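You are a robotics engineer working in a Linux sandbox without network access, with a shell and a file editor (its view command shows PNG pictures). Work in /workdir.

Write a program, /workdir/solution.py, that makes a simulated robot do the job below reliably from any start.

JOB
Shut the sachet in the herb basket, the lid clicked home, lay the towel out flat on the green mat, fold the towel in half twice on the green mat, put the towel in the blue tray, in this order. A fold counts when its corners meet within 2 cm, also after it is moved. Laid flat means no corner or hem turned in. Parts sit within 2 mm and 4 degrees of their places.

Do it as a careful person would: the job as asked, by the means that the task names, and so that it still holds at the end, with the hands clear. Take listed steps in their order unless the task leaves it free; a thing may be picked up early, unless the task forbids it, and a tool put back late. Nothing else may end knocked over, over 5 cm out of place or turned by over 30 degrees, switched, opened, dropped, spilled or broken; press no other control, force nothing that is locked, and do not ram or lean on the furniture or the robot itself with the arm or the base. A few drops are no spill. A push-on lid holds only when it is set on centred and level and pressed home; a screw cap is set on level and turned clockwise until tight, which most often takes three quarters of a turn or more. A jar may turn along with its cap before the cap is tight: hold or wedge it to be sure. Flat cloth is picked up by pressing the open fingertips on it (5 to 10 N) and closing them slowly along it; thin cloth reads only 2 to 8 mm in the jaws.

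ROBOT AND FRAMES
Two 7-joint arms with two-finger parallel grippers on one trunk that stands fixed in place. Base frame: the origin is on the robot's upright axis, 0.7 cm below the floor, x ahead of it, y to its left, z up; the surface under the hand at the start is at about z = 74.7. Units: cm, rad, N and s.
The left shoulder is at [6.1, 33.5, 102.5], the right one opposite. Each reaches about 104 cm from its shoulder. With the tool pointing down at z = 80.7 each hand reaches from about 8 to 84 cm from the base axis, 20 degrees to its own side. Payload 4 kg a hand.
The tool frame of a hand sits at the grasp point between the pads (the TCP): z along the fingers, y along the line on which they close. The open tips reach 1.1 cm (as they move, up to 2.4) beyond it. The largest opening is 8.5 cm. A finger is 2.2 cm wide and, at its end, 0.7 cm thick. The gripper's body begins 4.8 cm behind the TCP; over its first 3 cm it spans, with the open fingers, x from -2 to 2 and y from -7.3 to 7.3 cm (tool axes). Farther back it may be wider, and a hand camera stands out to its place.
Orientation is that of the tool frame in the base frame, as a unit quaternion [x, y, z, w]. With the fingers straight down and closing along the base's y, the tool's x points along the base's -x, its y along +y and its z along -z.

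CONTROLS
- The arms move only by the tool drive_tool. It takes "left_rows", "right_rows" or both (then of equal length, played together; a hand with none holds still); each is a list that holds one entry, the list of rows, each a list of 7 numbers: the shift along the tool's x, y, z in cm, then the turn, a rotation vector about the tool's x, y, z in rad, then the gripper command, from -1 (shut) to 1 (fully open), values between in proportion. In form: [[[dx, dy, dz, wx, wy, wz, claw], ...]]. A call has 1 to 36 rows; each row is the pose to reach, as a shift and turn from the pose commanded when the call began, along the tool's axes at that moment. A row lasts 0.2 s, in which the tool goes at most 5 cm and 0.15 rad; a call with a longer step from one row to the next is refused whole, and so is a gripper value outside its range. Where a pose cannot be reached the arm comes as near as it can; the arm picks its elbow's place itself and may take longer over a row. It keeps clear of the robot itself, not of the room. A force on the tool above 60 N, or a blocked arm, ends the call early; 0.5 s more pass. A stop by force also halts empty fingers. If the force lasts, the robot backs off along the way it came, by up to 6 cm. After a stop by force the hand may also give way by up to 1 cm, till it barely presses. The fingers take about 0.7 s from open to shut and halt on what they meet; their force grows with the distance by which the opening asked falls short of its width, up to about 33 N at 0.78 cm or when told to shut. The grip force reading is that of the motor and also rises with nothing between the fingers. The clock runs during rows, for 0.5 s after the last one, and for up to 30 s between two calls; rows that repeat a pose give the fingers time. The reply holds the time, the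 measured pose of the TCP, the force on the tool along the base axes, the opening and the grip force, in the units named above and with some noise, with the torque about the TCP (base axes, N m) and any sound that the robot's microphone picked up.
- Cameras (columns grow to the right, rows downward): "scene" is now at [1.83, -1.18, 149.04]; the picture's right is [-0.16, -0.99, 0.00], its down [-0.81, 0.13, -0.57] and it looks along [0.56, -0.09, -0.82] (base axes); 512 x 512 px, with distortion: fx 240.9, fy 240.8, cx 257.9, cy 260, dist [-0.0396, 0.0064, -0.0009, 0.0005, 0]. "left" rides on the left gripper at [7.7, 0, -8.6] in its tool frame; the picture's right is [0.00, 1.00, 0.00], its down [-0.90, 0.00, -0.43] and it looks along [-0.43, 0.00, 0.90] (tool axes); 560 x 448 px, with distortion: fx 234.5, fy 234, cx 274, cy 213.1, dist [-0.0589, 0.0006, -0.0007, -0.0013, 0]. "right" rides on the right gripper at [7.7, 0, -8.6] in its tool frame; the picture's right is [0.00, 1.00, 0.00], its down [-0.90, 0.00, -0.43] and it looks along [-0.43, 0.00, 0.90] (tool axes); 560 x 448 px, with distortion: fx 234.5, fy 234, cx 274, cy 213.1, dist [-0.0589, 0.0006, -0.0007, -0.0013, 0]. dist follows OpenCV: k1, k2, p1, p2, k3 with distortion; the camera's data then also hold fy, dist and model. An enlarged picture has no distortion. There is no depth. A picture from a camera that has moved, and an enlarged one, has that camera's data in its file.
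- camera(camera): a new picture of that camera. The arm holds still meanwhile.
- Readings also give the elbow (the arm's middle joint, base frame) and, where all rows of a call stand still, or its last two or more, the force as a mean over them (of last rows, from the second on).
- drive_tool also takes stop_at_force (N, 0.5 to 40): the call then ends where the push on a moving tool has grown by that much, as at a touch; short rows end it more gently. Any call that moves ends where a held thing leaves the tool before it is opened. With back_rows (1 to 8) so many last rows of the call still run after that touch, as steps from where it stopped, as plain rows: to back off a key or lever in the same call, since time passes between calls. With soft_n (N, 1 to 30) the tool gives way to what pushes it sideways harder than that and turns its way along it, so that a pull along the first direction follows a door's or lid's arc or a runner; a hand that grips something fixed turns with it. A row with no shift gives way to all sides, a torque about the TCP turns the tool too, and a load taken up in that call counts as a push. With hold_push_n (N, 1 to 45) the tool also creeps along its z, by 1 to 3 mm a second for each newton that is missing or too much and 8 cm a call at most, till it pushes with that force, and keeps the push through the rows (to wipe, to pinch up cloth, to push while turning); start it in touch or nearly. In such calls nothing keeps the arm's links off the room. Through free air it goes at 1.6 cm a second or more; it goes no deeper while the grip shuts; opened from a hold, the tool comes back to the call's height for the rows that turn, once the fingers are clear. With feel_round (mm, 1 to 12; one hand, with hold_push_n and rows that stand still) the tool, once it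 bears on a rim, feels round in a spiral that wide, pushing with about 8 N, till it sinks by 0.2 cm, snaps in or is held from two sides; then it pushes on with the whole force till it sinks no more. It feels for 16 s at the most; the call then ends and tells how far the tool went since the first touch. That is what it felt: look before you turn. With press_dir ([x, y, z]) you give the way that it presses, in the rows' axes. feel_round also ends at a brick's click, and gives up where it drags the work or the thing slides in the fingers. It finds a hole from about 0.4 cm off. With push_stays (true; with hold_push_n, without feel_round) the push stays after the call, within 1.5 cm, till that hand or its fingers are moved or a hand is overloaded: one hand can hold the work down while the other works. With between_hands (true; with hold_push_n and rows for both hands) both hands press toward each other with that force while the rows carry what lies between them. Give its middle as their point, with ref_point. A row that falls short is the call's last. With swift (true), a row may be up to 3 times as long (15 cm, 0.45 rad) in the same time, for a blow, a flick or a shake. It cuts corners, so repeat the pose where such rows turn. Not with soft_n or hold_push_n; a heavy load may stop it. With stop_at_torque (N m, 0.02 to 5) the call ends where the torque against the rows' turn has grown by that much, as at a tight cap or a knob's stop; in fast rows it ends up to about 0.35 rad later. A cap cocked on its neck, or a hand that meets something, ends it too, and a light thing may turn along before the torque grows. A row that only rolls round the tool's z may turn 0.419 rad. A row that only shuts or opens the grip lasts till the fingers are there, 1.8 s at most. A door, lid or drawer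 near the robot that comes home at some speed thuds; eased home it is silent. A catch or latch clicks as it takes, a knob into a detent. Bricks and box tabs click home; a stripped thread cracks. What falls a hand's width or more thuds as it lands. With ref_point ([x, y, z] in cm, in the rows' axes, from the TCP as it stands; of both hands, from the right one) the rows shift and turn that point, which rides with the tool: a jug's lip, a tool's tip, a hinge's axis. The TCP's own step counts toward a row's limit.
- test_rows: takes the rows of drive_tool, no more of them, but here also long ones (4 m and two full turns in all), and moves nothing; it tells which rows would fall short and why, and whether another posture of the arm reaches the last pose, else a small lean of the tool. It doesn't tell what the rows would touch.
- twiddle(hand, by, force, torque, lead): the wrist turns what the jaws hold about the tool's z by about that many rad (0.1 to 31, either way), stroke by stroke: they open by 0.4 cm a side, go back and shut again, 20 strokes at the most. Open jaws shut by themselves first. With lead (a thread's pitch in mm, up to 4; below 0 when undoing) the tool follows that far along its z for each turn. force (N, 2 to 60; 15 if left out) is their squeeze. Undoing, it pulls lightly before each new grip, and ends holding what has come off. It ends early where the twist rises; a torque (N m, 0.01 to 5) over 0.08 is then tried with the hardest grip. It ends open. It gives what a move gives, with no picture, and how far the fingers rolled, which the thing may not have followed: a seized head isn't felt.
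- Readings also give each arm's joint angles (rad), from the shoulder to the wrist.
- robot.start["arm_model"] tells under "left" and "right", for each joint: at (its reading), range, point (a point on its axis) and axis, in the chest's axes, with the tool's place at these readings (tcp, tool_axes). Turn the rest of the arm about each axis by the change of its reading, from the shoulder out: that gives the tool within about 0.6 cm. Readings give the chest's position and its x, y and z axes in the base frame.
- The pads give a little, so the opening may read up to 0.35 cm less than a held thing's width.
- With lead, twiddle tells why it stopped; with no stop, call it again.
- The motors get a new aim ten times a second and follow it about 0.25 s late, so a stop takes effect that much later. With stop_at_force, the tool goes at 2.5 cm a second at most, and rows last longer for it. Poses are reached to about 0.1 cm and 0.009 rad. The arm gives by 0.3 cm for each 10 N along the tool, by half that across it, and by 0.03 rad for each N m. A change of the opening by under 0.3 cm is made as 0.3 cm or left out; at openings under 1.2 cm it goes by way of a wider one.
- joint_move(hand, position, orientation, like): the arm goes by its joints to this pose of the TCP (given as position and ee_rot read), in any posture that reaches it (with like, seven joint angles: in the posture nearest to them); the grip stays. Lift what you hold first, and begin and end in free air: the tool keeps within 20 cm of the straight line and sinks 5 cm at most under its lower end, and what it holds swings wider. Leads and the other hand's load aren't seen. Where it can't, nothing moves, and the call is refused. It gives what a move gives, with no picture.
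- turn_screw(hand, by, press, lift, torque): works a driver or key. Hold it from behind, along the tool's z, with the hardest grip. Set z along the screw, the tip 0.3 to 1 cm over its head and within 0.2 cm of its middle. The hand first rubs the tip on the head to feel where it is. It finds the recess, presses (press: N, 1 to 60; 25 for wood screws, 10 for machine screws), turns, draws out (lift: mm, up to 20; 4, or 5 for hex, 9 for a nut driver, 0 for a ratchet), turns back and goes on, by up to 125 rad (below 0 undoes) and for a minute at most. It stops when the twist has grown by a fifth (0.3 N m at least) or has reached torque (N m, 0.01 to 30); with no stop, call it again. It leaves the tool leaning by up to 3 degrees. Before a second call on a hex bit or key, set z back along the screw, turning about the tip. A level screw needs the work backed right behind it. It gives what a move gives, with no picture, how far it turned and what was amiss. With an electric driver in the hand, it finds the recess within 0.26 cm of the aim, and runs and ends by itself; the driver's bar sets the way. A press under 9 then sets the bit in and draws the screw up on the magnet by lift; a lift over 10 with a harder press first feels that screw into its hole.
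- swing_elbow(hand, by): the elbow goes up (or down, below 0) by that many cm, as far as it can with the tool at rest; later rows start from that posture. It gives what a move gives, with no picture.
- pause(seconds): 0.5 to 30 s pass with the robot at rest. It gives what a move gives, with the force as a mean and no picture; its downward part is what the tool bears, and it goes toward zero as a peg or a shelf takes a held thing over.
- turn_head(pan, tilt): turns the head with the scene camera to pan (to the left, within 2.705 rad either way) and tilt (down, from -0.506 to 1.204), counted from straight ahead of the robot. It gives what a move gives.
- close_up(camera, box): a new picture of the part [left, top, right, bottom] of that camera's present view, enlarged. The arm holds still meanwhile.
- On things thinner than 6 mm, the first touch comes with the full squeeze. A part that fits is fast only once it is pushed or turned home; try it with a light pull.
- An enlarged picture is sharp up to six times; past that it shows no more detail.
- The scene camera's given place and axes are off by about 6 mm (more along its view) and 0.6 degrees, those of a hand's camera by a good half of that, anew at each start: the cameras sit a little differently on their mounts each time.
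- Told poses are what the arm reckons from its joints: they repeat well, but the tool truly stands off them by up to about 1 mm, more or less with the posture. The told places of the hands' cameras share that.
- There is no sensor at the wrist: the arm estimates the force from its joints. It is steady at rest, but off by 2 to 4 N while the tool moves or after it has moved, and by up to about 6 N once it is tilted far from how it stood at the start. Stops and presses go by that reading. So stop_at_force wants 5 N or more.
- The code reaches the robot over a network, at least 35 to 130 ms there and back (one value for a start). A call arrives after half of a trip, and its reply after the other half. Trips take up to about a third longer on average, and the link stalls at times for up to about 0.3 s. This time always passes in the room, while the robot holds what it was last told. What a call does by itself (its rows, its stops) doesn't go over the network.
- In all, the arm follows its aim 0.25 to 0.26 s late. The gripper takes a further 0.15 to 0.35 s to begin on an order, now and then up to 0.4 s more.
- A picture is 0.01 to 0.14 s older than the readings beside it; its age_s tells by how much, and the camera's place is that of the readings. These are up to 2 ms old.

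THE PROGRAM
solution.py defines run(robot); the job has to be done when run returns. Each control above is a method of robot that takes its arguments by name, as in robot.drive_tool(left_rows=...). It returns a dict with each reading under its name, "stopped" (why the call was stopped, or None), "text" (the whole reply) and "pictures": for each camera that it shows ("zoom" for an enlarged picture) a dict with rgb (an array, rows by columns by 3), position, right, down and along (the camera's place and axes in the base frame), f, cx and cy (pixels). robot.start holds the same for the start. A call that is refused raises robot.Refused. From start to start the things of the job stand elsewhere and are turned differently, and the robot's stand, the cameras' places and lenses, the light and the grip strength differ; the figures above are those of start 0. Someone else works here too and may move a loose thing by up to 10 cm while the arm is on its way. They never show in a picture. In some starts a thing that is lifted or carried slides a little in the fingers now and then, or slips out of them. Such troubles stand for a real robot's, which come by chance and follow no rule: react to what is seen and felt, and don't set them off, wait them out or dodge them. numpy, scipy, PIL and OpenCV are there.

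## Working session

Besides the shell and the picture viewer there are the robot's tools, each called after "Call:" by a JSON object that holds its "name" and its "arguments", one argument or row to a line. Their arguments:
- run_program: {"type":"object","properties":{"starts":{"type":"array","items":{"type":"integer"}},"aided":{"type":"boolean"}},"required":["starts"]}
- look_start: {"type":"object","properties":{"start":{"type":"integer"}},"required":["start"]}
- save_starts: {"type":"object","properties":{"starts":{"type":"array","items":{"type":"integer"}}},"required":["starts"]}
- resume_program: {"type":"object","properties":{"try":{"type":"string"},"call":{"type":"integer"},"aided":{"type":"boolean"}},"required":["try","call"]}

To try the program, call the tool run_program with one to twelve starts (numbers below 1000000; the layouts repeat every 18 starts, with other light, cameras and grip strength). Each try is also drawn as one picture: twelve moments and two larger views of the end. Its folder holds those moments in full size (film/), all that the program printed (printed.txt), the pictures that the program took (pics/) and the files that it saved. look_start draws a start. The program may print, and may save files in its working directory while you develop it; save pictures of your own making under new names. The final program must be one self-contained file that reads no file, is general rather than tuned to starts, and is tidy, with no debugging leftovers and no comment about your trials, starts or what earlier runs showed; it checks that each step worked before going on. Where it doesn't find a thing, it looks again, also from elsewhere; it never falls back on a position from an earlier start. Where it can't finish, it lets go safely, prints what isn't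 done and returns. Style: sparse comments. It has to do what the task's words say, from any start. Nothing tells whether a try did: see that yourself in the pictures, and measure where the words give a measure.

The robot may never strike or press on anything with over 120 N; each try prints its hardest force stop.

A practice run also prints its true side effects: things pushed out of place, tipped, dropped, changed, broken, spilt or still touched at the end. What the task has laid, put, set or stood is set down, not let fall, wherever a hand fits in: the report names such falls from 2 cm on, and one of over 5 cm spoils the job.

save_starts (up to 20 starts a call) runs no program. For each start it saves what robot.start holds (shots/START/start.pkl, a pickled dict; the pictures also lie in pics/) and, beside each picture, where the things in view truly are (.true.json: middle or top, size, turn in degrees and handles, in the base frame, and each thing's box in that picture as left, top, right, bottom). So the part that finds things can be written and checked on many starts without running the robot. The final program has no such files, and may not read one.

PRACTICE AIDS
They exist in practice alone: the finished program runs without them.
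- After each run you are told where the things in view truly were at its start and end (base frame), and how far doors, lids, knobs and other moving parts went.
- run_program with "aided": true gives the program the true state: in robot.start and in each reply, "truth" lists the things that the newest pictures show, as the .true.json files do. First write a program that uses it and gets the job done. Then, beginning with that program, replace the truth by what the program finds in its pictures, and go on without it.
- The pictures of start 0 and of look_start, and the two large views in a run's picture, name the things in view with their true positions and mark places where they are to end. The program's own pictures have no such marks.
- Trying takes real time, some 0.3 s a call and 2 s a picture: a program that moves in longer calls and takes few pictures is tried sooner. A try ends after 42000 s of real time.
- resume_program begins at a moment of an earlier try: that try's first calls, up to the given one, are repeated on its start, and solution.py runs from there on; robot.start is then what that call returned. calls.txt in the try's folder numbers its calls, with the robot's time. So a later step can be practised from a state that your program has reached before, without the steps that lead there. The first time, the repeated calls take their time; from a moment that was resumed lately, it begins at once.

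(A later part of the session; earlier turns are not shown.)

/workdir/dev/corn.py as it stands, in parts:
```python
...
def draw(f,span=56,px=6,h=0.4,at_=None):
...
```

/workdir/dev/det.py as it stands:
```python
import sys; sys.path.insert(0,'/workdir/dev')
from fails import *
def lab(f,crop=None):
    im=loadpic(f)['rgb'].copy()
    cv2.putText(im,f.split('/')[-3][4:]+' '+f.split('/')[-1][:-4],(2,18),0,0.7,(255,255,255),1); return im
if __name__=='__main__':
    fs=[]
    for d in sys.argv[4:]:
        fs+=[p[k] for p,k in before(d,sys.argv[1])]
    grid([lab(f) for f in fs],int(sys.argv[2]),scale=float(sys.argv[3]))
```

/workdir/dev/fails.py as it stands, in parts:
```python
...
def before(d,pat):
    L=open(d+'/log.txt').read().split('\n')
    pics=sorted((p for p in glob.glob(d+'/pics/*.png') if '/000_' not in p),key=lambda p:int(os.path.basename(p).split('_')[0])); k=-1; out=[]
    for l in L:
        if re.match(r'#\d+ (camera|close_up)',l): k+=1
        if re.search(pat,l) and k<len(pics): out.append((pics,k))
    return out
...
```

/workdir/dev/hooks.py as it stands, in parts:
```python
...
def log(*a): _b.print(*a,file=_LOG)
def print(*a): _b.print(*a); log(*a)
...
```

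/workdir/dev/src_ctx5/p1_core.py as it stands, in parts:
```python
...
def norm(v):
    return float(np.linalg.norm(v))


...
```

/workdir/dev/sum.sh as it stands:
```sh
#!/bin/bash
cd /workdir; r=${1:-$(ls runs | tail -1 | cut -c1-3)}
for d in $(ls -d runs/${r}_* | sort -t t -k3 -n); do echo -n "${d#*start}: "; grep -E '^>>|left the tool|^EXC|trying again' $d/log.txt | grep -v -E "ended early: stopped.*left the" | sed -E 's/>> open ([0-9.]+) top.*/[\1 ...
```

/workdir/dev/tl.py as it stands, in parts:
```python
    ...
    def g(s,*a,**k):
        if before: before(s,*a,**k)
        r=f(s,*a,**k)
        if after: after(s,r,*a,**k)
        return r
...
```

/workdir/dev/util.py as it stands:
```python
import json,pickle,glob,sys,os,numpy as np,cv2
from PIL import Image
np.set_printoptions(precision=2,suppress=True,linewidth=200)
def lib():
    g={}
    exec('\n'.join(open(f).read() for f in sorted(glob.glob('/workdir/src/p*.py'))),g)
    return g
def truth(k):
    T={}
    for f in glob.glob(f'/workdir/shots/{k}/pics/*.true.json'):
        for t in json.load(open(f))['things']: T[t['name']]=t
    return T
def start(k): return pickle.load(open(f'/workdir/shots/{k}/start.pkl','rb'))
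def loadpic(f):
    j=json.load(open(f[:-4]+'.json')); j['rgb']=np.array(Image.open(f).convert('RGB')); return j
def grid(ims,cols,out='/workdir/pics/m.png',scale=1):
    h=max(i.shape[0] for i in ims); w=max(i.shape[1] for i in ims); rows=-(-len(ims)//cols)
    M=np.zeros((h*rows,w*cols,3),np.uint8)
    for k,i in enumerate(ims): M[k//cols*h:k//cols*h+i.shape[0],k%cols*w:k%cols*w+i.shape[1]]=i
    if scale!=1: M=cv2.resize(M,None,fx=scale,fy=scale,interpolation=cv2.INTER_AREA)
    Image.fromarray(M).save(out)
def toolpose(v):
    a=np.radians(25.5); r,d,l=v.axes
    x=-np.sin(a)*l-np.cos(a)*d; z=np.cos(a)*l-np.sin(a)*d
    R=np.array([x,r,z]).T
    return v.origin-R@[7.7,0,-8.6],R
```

```bash
cd /workdir && for r in 043 048; do dev/sum.sh $r | sed -E 's/ o 0\..*//; s/the towel doesn.t lie flat yet; trying again//; s/the (sachet|lid)[^;]*; trying again//g'; done; cat dev/fails.py dev/mv.py
```

```text
0:  [0.26] l3 [0.48] l3 r1 EMPTY [0.47] l1 [0.41] l1 r3+2.3 [0.57] l0 r3+3.1 [0.96] l1 r2 [1.0]
1: [0.27] l2+9.9 [0.35] l0 a move ended early: out of reach; trying again [0.21] l0 EMPTY [0.22] l1+2.9 [0.39] l1 r3 [0.66] l1 r2 [1.0]
2: [0.27] l2+10.0 [0.47] l0 [0.41] l0 r2 [0.83] l0 r3 [1.0]
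4:  [0.25] l3 [0.49] l3 r1+8.2 [0.55] l0+8.6 [0.47] l2 [0.4] l2 r0 EMPTY [0.4] l0+6.5 [0.4] l2+2.6 [0.44] l3+6.1 r0 [0.86] l2 r1 [1.0]
5:  [0.24] l0 [0.46] l2 [0.51] l2 r0 [0.75] l2 r1 [1.0]
6: [0.27] l0+4.7 [0.36] l2 [0.41] l2 r0 EMPTY [0.41] l2+4.2 r0 [0.53] l3 r0 [0.62] l2 r1 [0.88] l3 r0 [1.0]
7: [0.26] l0+3.3 [0.42] l0 r2 [0.59] l3 [0.49] l1 [0.57] l1 r3 [0.7] l1 [0.62] l1 r3 [0.72] l0 r3  [1.0]
8: [0.27] l2+9.5 [0.45] l2+7.7 r0 [0.52] l2 [0.53] l2 r0 EMPTY [0.53] l0 EMPTY [0.54] r0 [0.26] l2 [0.44] l2 r0+6.9 EMPTY [0.45] l0+10.9 [0.41] l3 [0.45] l3 r1 [0.43] l2 [0.46] l2 r0+7.6 SLIP [0.18] l0 [0.47] l0+4.7 r2+5.1 [0.65] l0 r3 [1.0]
9: [0.26] l2+9.4 [0.4] l0 [0.57] l0 r2 [0.65] l0 [0.51] l0 r2 [0.72] l0 [0.51] l0 r2 [0.69] l0 r3  [0.99]
13: [0.28] l2+10.1 [0.4] l0+2.2 [0.45] l0 r2 [0.58] l0 r3 [1.0]
15: [0.27] l2+9.6 [0.4] l0 [0.48] l0 r2 [0.71] l0 r3 [1.0]
16: [0.26] l2+9.8 [0.42] l0 [0.45] l0 r2 [0.53] l3 [0.34] l1 [0.64] l0+7.4 r3 EMPTY [0.63] l1 r3 [0.71] l0 r3 [1.0]
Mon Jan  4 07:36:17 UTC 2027
4: [0.25] l3 [0.45] l3 r0 [0.49] l3 r0 [0.51] l1 [0.45] l1 r3+3.9 [0.56] l0 r3+4.5 [0.51] l1 [0.49] l1 r3+6.8  [0.54] l0 [0.51] l0 r2 EMPTY [0.51] l2 [0.39] l0+2.0 EMPTY [0.4] MOVED [0.4] l0 [0.35] l2 [0.4] l2 r0 [0.68] l2 r1 [0.99]
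7: [0.26] l0+3.3 [0.49] l0 r2 EMPTY [0.49] l0 r2 [0.57] l0 r3 [0.84] l1 r2 SLIP [0.23] l0 [0.5] l0 r2 EMPTY [0.5] l2+3.8 [0.52] l2 r1 [1.0]
9: [0.26] l2+9.5 [0.44] l0 [0.51] l0 r2 [0.64] l0 r3 [0.99]
12: [0.27] l2+9.2 [0.48] l2 r0 [0.62] l2 [0.48] l2 r0 [0.59] l2 r0+7.6 [0.6] l2 r1 [0.93] l3 r0 [1.0]
14: [0.26] l3 [0.48] l1 [0.43] l3 [0.36] l1+5.2 [0.27] l2 [0.28] l3 [0.34] l3 r1+3.1 [0.68] l3 r0  [1.0]
17:  [0.27] l2+9.0 [0.4] l0 [0.51] l0 r2 EMPTY [0.52] l0+4.5 r2 [0.6] l0 r3 [1.0]
18: [0.26] l3 [0.42] l3 r0 [0.97] l2 r1 [1.0]
19: [0.27] l2+9.8 [0.35] l0 [0.47] l0 r2 EMPTY [0.47] l2 [0.37] l2 r0 [0.68] l2 r1+2.1 [0.99]
20: [0.27] l2+9.8 [0.42] l0 [0.37] l0 r2 [0.67] l0 r3 [1.0]
21: [0.27] l2+10.1 [0.41] l0 [0.49] l0 r2+3.7 EMPTY [0.48] l2+3.3 [0.43] l2+5.3 r0 [0.56] l2 [0.39] l2 r0+3.5 EMPTY [0.39] l2 [0.45] l2 r0+3.5 [0.61] l2 r1 [0.85] l3 r0 [1.0]
23: [0.24] l0 [0.33] l2 [0.45] l2 r0 EMPTY [0.45] l0 [0.46] l0 r2 [0.64] l0 [0.48] l0 r2 [0.59] l0 r3 [1.0]
24: [0.27] l0+4.4 [0.43] l0+5.1 r2 [0.61] l0 r3 [0.9] l1 r2 [1.0]
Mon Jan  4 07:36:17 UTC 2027
import sys; sys.path.insert(0,'/workdir/dev')
from corn import *
def before(d,pat):
    L=open(d+'/log.txt').read().split('\n')
    pics=sorted((p for p in glob.glob(d+'/pics/*.png') if '/000_' not in p),key=lambda p:int(os.path.basename(p).split('_')[0])); k=-1; out=[]
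    for l in L:
        if re.match(r'#\d+ (camera|close_up)',l): k+=1
        if re.search(pat,l) and k<len(pics): out.append((pics,k))
    return out
def overlay(f):
    im=loadpic(f)['rgb'].copy(); m=colours(im)['towel']
    cs,_=cv2.findContours(np.uint8(m),cv2.RETR_LIST,cv2.CHAIN_APPROX_NONE); cv2.drawContours(im,cs,-1,(255,255,0),1)
    cv2.putText(im,f.split('/')[-3][4:]+' '+f.split('/')[-1][:-4],(2,14),0,0.5,(255,255,255),1); return im
if __name__=='__main__':
    fs=[p[k] for d in sys.argv[3:] for p,k in before(d,sys.argv[1])[:int(sys.argv[2])]]
    grid([overlay(f) for f in fs],4,scale=0.75)
import re,ast,sys,glob,numpy as np
np.set_printoptions(precision=1,suppress=True,linewidth=200,sign=' ',floatmode='fixed')
for d in sys.argv[1:]:
    C=None;K=None;done=set();errs=[]
    for l in open(d+'/log.txt'):
        if re.match(r'#\d+ (camera|close_up)',l) and '(' in l: C=np.array(ast.literal_eval(l[l.index('('):])[0])
        if l.startswith('corner'): errs.append([float(x) for x in re.search(r'err \[(.*?)\]',l)[1].split()])
        if l.startswith('K ') and K is None:
            K=ast.literal_eval(l[2:]); C0=C[K,:2]; r=C0[1]-C0[0]; r/=np.linalg.norm(r); M=np.array([[-r[1],r[0]],r]).T; E=np.array(errs[-4:])@M
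        if l.startswith('>> F1') and 1 not in done:
            done.add(1); C1=C[K,:2]
            print(d[5:].ljust(12),'bottom moved',((C1-C0)[:2]@M).ravel(),'top-aim',((C1[[3,2]]-C0[:2])@M).ravel(),'skew',((C0[[3,2]]-C0[:2])@M).ravel(),'see',E[:,0])
        if l.startswith('>> F2') and 2 not in done:
            done.add(2); C2=C[K,:2]
            print(' '*40,'F2 bottom moved',(C2-C1)[1]@M,'outer-aim',(C2[0]-C1[1])@M)
```

```bash
cd /workdir && cat dev/corn.py dev/rep.py; ls dev
```

```text
import sys; sys.path.insert(0,'/workdir/dev')
from util import *
import re,ast
g=lib(); globals().update({k:v for k,v in g.items() if k[0]!='_'})
def runlog(f):
    d=os.path.dirname(os.path.dirname(f)); L=open(d+'/log.txt').read()
    return d,L
def truth_for(f):
    d,L=runlog(f)
    pics=sorted((p for p in glob.glob(d+'/pics/*.png') if '/000_' not in p),key=lambda p:int(os.path.basename(p).split('_')[0]))
    lines=[l for l in L.split('\n') if re.match(r'#\d+ (camera|close_up)',l)]
    l=lines[pics.index(f)]
    z=float(re.search(r'^z ([\d.]+)',L,re.M).group(1))
    return z,(np.array(ast.literal_eval(l[l.index('('):])[0]) if '(' in l else None)
BIG=np.array([[10,-70],[110,-70],[110,70],[10,70.]])
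def draw(f,span=56,px=6,h=0.4,at_=None):
    z,C=truth_for(f); v=View(loadpic(f))
    o=find_towel(v,z+h,BIG)
    c=(o.min(0)+o.max(0))/2 if at_ is None else at_
    n=int(span*px); u=(np.arange(n)-n/2)/px
    G=np.stack([c[0]-u[:,None]+0*u,c[1]-u[None]+0*u[:,None],np.full((n,n),z+h)],-1)
    im=v.sample(G).copy()
    P=lambda p:(int(round((c[1]-p[1])*px+n/2)),int(round((c[0]-p[0])*px+n/2)))
    cv2.polylines(im,[np.array([P(p) for p in o])],True,(255,255,255),1)
    for k in corners_of(o):
        cv2.line(im,P(k.place),P(k.place+k.inward*2),(0,0,255),1)
        cv2.putText(im,f'{k.flaw:.1f}',P(k.place-k.inward*2.5+[-0.5,1.5]),0,0.4,(255,255,0),1)
    if C is not None:
        for p in C: cv2.circle(im,P(v.on_plane(v.project(p),z+h)),3,(0,255,255),1)
    cv2.putText(im,f.split('/')[-3][4:]+' '+f.split('/')[-1][:3],(2,10),0,0.4,(255,255,255),1)
    return im
if __name__=='__main__':
    grid([draw(f,float(sys.argv[2]),float(sys.argv[3])) for f in sys.argv[4:]],int(sys.argv[1]))
def rep(p,*pairs):
    p='/workdir/'+p; s=open(p).read()
    for a,b in zip(pairs[::2],pairs[1::2]):
        assert s.count(a)==1,(p,a,s.count(a)); s=s.replace(a,b)
    open(p,'w').write(s)
_cal.py
_p.py
b1.py
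b2.py
b3.py
b4.py
base0.py
c1.py
corn.py
corr.py
dbg.py
det.py
dry.py
dry2.py
ds.pkl
ds.py
e1.py
e10.py
e11.py
e12.py
e13.py
e14.py
e15.py
e16.py
e17.py
e18.py
e19.py
e2.py
e3.py
e4.py
e5.py
e6.py
e7.py
e8.py
e9.py
fails.py
feat.py
hooks.py
lay.py
lint.py
masks.py
mk.sh
mont.py
mv.py
nb.py
pinches.py
rej.py
rep.py
res.sh
show.sh
sites.py
src_ctx3
src_ctx4
src_ctx5
sum.sh
t1.py
t2.py
t3.py
t4.py
tail.py
tl.py
trays.py
util.py
v.py
```

```bash
cd /workdir && cat > dev/seq.py <<'E'
import sys; sys.path.insert(0,'/workdir/dev')
from fails import *
# seq.py cols px first last runs...
ims=[]
for d in sys.argv[5:]:
    L=[l for l in open(d+'/log.txt') if l.startswith(('>> open','>> take')) or 'trying again' in l]
    lab=[]
    for l in L:
        if l.startswith('>> open'): lab.append(l.split()[2])
        elif lab: lab[-1]+=' '+(l[8:].strip().replace(':c','') if l[0]=='>' else 'X')
    for (p,k),t in list(zip(before(d,'^>> open'),lab))[int(sys.argv[3]):int(sys.argv[4])]:
        im=draw(p[k],60,float(sys.argv[2])); cv2.putText(im,t,(2,im.shape[0]-5),0,0.45,(255,255,255),1); ims.append(im)
grid(ims,int(sys.argv[1]))
E
python3 dev/seq.py 5 5 0 20 runs/050_start2
```

```text
(no output)
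```

View /workdir/pics/m.png

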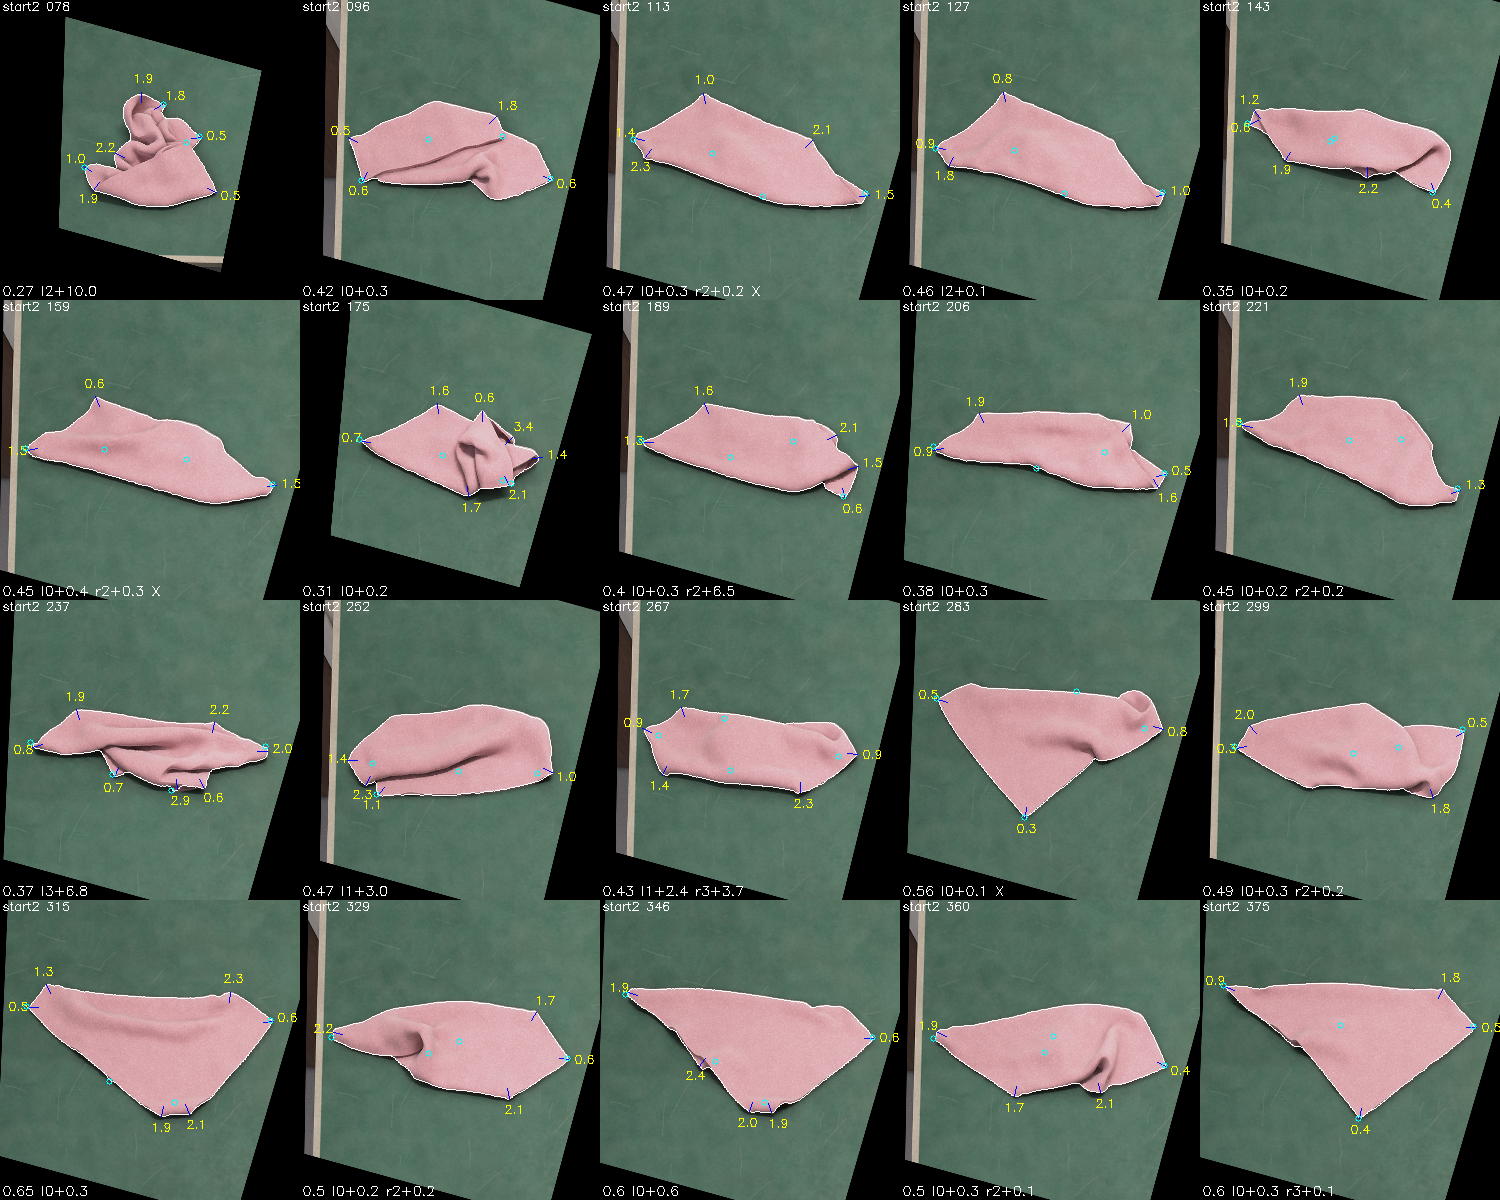

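```bash
cd /workdir && python3 dev/seq.py 6 4.2 0 24 runs/050_start5; cp pics/m.png pics/m1.png; python3 dev/seq.py 6 4.2 0 15 runs/050_start15 runs/050_start1
```

```text
(no output)
```

View /workdir/pics/m1.png

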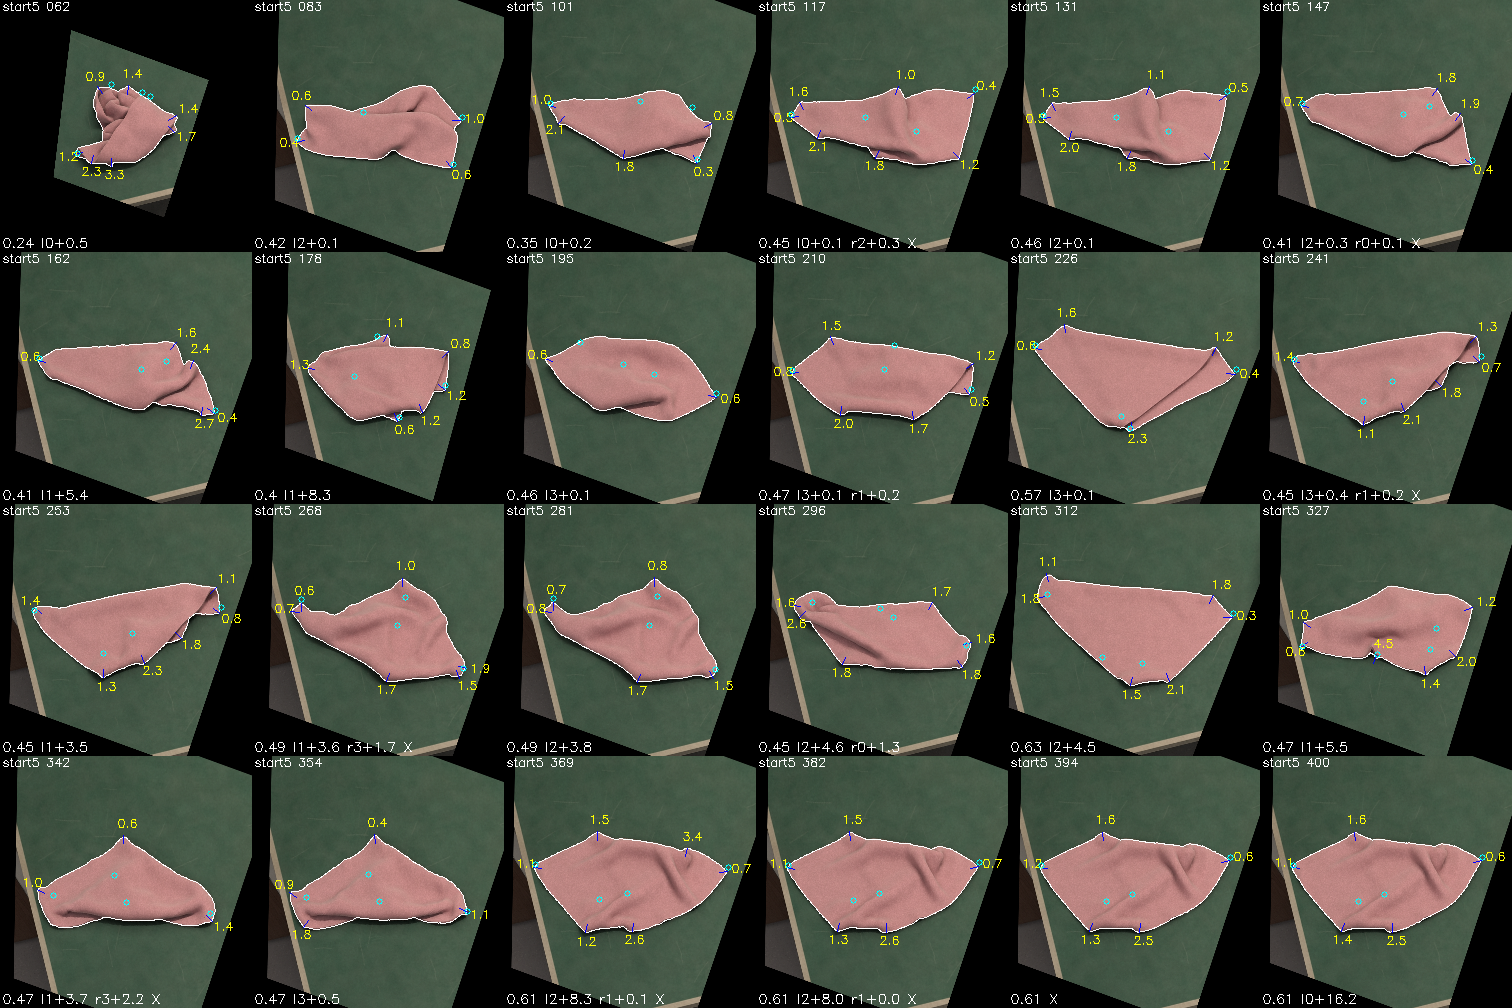

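View /workdir/pics/m.png

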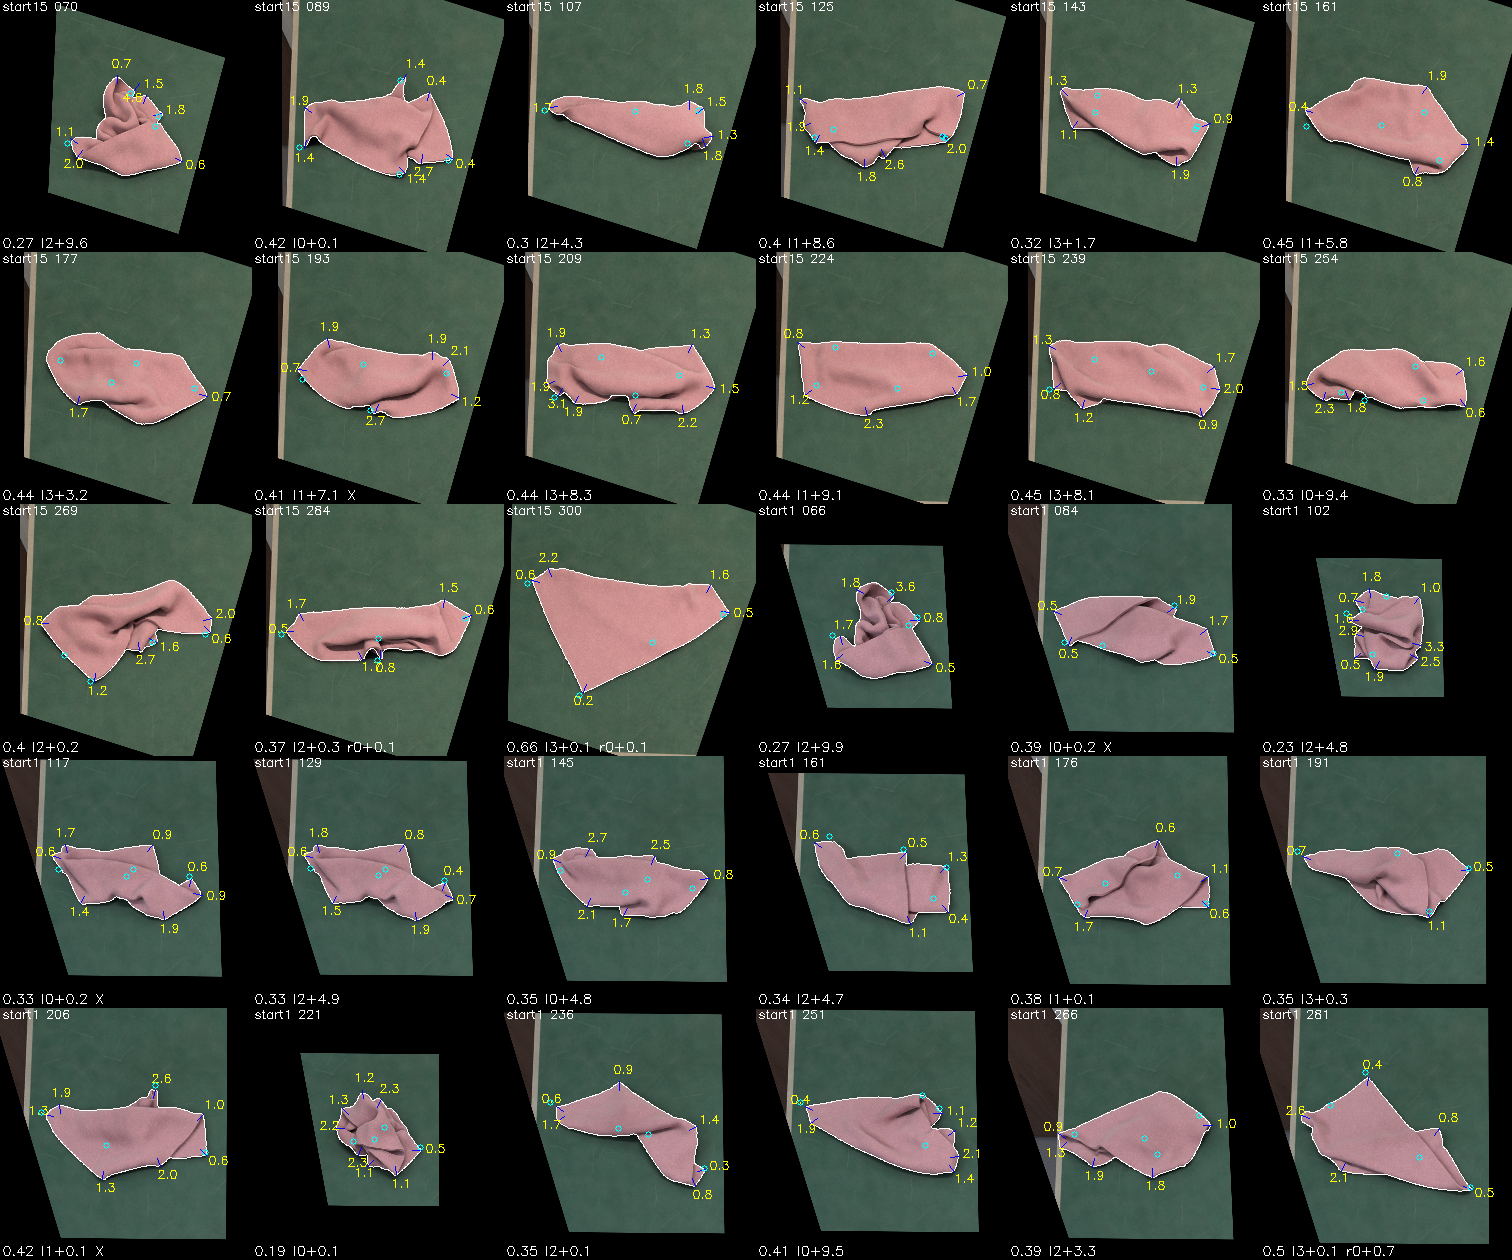

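```bash
cd /workdir && python3 dev/mv.py runs/048_* runs/050_* | grep -v F2
```

```text
048_start12  bottom moved [ 0.0  0.0 -0.0 -0.1] top-aim [ 0.1  0.5  0.8  0.4] skew [29.5  0.5 29.1 -0.0] see [ 0.0  0.1  0.1  0.2]
048_start14  bottom moved [ 0.4 -0.3  0.1  0.2] top-aim [ 0.2  0.7  0.2  0.2] skew [29.5 -0.3 29.2  0.6] see [-0.1 -0.0 -0.1 -0.0]
048_start17  bottom moved [ 0.0  0.0 -0.1  0.0] top-aim [ 1.0  0.7  0.3  0.7] skew [ 28.9   0.0  29.5   0.5] see [-0.2 -0.2  0.1 -0.2]
048_start18  bottom moved [-0.0 -0.2  0.0  0.2] top-aim [ 0.2  0.4  1.0  0.1] skew [29.5 -0.4 29.2  0.6] see [ 0.1 -0.0  0.1  0.0]
048_start19  bottom moved [ 0.2 -0.1 -0.1  0.2] top-aim [ 0.6  0.7  0.0  0.8] skew [ 29.2   0.4  28.9   1.1] see [-0.3 -0.2 -0.3  0.0]
048_start20  bottom moved [-0.1 -0.1  0.1  0.2] top-aim [ 0.9  0.3  1.0 -0.2] skew [29.1 -0.7 29.1  0.1] see [ 0.0 -0.3  0.1  0.1]
048_start21  bottom moved [-0.2  0.3 -0.2 -0.1] top-aim [-0.2  1.3  0.3  0.2] skew [ 29.7   1.1  29.0   0.7] see [-0.0 -0.4 -0.1 -0.1]
048_start23  bottom moved [-0.3  0.0 -0.1  0.2] top-aim [ 0.7  0.6  0.1  0.5] skew [ 29.2   0.1  29.4   0.8] see [-0.1 -0.2  0.0  0.0]
048_start24  bottom moved [ 0.3 -0.1 -0.0 -0.2] top-aim [-0.0  0.6 -0.1  0.3] skew [29.3  0.8 29.6 -0.0] see [-0.1  0.1  0.1  0.0]
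048_start4   bottom moved [ 0.1 -0.0 -0.4 -0.1] top-aim [ 0.8  0.4  0.4  0.1] skew [ 29.3   0.3  29.1   0.8] see [-0.1 -0.3 -0.1 -0.2]
048_start7   bottom moved [ 0.1 -0.2  0.2  0.3] top-aim [ 0.2  0.2  0.6  0.0] skew [29.5 -0.2 29.2  0.3] see [-0.0 -0.1  0.1 -0.1]
048_start9   bottom moved [-0.0 -0.1  0.3  0.2] top-aim [ 1.3  0.5 -0.1  0.5] skew [28.8 -0.0 29.6  0.8] see [-0.1 -0.3  0.2 -0.0]
050_start0   bottom moved [ 0.4 -0.0  0.0  0.0] top-aim [ 0.1  1.0  0.4  0.5] skew [29.1  0.2 28.8 -0.5] see [-0.0 -0.0  0.1 -0.2]
050_start1   bottom moved [ 0.4  0.0  0.1 -0.0] top-aim [-0.3  1.3  0.7  0.4] skew [ 29.5   1.6  29.2   0.4] see [ 0.0 -0.1  0.0 -0.1]
050_start10  bottom moved [ 0.2 -0.2 -0.2  0.1] top-aim [ 0.6  1.4  1.7 -0.1] skew [29.4 -0.1 29.0  1.0] see [-0.1  0.1 -0.0 -0.1]
050_start11  bottom moved [-0.0 -0.2 -0.2  0.0] top-aim [ 0.3  0.3  0.5 -0.5] skew [29.5 -0.9 28.9 -0.2] see [-0.0 -0.1 -0.1  0.1]
050_start13  bottom moved [ 0.1 -0.1 -0.3 -0.1] top-aim [-0.3  1.0  0.9  0.0] skew [29.6  0.7 28.6 -0.1] see [-0.3 -0.0 -0.2  0.3]
050_start15  bottom moved [-0.0 -0.1 -0.1  0.1] top-aim [ 0.8  1.1  0.9  0.0] skew [29.2 -0.3 28.6 -0.1] see [-0.2 -0.2  0.1  0.3]
050_start16  bottom moved [ 0.1 -0.2 -0.2  0.1] top-aim [ 0.3  0.4  1.0 -0.1] skew [29.3 -0.8 29.1 -0.0] see [ 0.0 -0.3 -0.0  0.1]
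050_start3   bottom moved [-0.1 -0.1 -0.2 -0.1] top-aim [ 1.0  1.1  1.0 -0.4] skew [29.2 -0.9 29.3 -0.4] see [-0.1 -0.1  0.1  0.1]
050_start6   bottom moved [-0.0 -0.1 -0.1  0.1] top-aim [ 0.7  0.9  1.0 -0.2] skew [29.4 -0.6 29.1 -0.0] see [-0.2 -0.1  0.0  0.1]
050_start8   bottom moved [ 0.1 -0.1 -0.1  0.0] top-aim [ 1.3  0.9  0.7 -0.4] skew [29.2 -0.7 29.3 -0.4] see [-0.1  0.2  0.2 -0.0]
```

```bash
cd /workdir && python3 dev/det.py '^>> F1' 4 0.75 runs/050_*
```

```text
(no output)
```

View /workdir/pics/m.png

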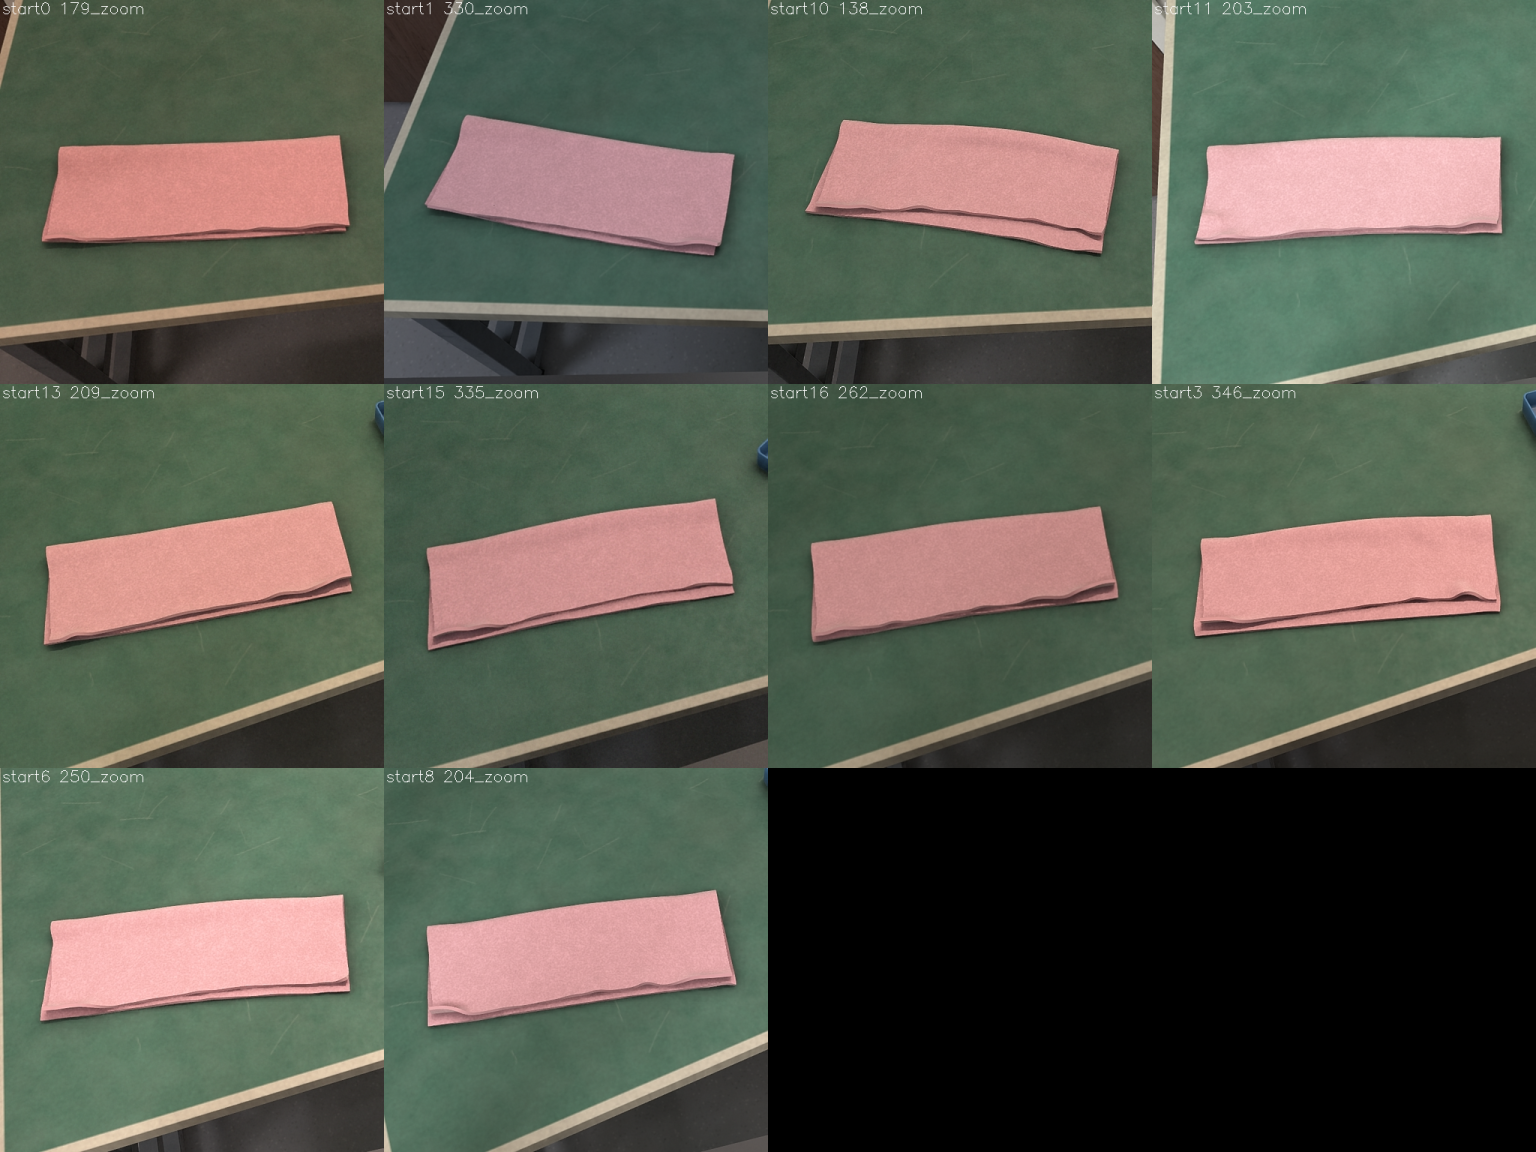

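```bash
cd /workdir && cat > dev/mc.py <<'E'
import sys,io,contextlib,numpy as np
from scipy.optimize import minimize
runs=sys.argv[1:]
for r in runs:
    sys.argv=['',*r.split(',')]
    with contextlib.redirect_stdout(io.StringIO()): g={}; exec(open('dev/corr.py').read(),g)
    X=np.array([np.array(t)[[0,1,3,4,6,7]] for n,a,b,t in g['rows'] if t and t[9]<3])
    m,C=X.mean(0),np.cov(X.T); C=0.9*C+0.1*np.diag(np.diag(C))
    Z=np.random.default_rng(0).multivariate_normal(0*m,C,20000)
    def mx(m):
        P=np.c_[np.zeros((len(Z),2)),Z+m].reshape(-1,4,2); return np.linalg.norm(P[:,:,None]-P[:,None],axis=-1).max((1,2))
    f=lambda u:m+np.array([u[0],u[1],u[2],u[3]-u[1],u[4],u[3]])
    o=minimize(lambda u:np.mean(1/(1+np.exp((2-mx(f(u)))/0.08))),np.zeros(5),method='Powell')
    print(r,len(X),'mean',m,'sd',X.std(0),'fail',(mx(m)>2).mean(),'best',f(o.x),(mx(f(o.x))>2).mean())
E
python3 dev/mc.py 048 050
```

```text
048 12 mean [ 0.28  0.44  0.18  1.16 -0.27 -0.26] sd [0.44 0.44 0.48 0.27 0.38 0.36] fail 0.17695 best [ 0.    0.88 -0.16  1.01  0.17  0.02] 0.03055
050 9 mean [ 0.81  0.53 -0.04  0.86 -0.31 -0.02] sd [0.48 0.39 0.37 0.38 0.4  0.48] fail 0.1664 best [-0.11  0.91 -0.11  0.82 -0.15  0.32] 0.0375
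```

```bash
cd /workdir && ls runs/047_start15 runs/046_start15 | head -40; grep -h -E '^>> (F1|F2|T) ' runs/050_*/log.txt | cut -c1-90; python3 dev/det.py '^>> F2' 4 0.75 runs/050_*
```

```text
runs/046_start15:
calls.txt
film
film.png
log.txt
pics
printed.txt
s0.png
s1.png
s2.png
s3.png
s4.png
solution.py

runs/047_start15:
calls.txt
film
film.png
log.txt
pics
printed.txt
s0.png
s1.png
s2.png
s3.png
s4.png
solution.py
>> F1 (-0.3 1.0 1.9)(0.3 0.5 0.7) top 2.2 [41.  15.5]
>> F2 (0.5 0.4 0.5)(-0.3 0.9 0.6)(0.2 -0.1 2.7) max 1.2 top 3.9 [20.8 15.8]
>> T (0.5 1.0 0.3)(-0.5 1.6 0.3)(-0.7 -0.3 2.5) max 1.9 top 3.9 [21.6 15.9]
>> F1 (-0.7 1.3 1.4)(0.6 0.4 2.4) top 2.7 [39.9 15.1]
>> F2 (0.0 0.5 0.5)(-0.5 0.9 0.9)(0.2 0.5 2.2) max 1.1 top 4.2 [20.2 15.2]
>> F1 (0.4 1.6 1.4)(1.9 -0.2 1.0) top 2.1 [39.3 16.6]
>> F2 (1.9 -0.1 0.3)(0.4 -0.2 0.5)(-0.0 -0.2 1.0) max 1.9 top 4.0 [19.4 16.2]
>> T (2.1 0.6 0.2)(0.7 0.7 0.2)(0.4 0.9 0.9) max 2.2 top 3.7 [19.8 15.9]
>> F1 (0.3 0.5 0.6)(0.7 -0.5 1.8) top 2.3 [40.6 15.5]
>> F2 (0.4 -0.4 0.7)(-0.3 0.3 1.2)(-0.2 -0.8 2.2) max 1.1 top 4.3 [20.3 15.7]
>> T (0.8 0.5 0.5)(0.1 1.3 0.9)(-0.2 -0.1 2.0) max 1.3 top 4.2 [20.7 15.6]
>> F1 (-0.4 1.1 1.5)(1.2 0.1 2.5) top 2.8 [39.9 15.2]
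>> F2 (0.4 0.2 0.7)(0.1 0.6 1.2)(0.7 -0.0 2.2) max 0.8 top 4.2 [20.3 15.8]
>> T (0.5 1.0 0.4)(0.2 0.9 0.9)(0.2 0.1 2.1) max 1.1 top 4.6 [21.1 16. ]
>> F1 (0.8 1.2 2.2)(1.0 -0.1 0.7) top 2.6 [40.3 16.1]
>> F2 (1.1 -0.0 0.6)(0.3 0.2 0.9)(-0.4 -0.8 1.8) max 1.7 top 4.1 [20.2 16.2]
>> T (0.9 0.8 0.4)(-0.2 0.5 0.9)(-0.9 -0.3 1.8) max 2.1 top 4.1 [19.9 16.3]
>> F1 (0.2 0.6 1.6)(1.2 -0.2 2.4) top 2.8 [40.4 15.5]
>> F2 (0.3 -0.2 0.6)(-0.3 1.0 0.5)(-0.4 -0.4 2.0) max 1.4 top 4.4 [20.8 15.8]
>> T (0.5 0.0 0.6)(-0.1 1.0 0.6)(-0.4 -0.8 1.8) max 1.8 top 4.3 [22.  15.6]
>> F1 (1.1 1.2 2.3)(1.2 -0.3 0.9) top 2.7 [40.2 16.2]
>> F2 (1.3 -0.2 0.6)(0.4 0.2 0.8)(-0.1 -0.4 2.6) max 1.4 top 4.1 [20.  16.5]
>> T (0.8 0.5 0.5)(-0.3 0.3 0.7)(-0.5 0.2 2.6) max 1.3 top 4.1 [19.9 16.4]
>> F1 (0.7 1.0 2.1)(1.1 -0.3 1.8) top 2.6 [40.5 15.9]
>> F2 (0.8 -0.1 0.9)(-0.3 0.2 1.2)(-0.6 -0.7 2.0) max 1.5 top 3.9 [20.3 16.1]
>> T (0.7 0.6 0.6)(-0.5 0.7 0.9)(-0.6 0.5 1.9) max 1.3 top 3.8 [19.8 16.1]
>> F1 (1.2 1.0 2.5)(0.8 -0.4 1.6) top 2.8 [40.1 15.5]
>> F2 (0.5 -0.4 0.7)(0.3 0.4 1.3)(-0.1 -0.9 2.7) max 1.3 top 3.7 [20.3 16.2]
>> T (0.5 -0.2 0.6)(0.2 0.7 1.0)(-0.1 -0.4 2.4) max 1.2 top 4.4 [20.1 16.1]
```

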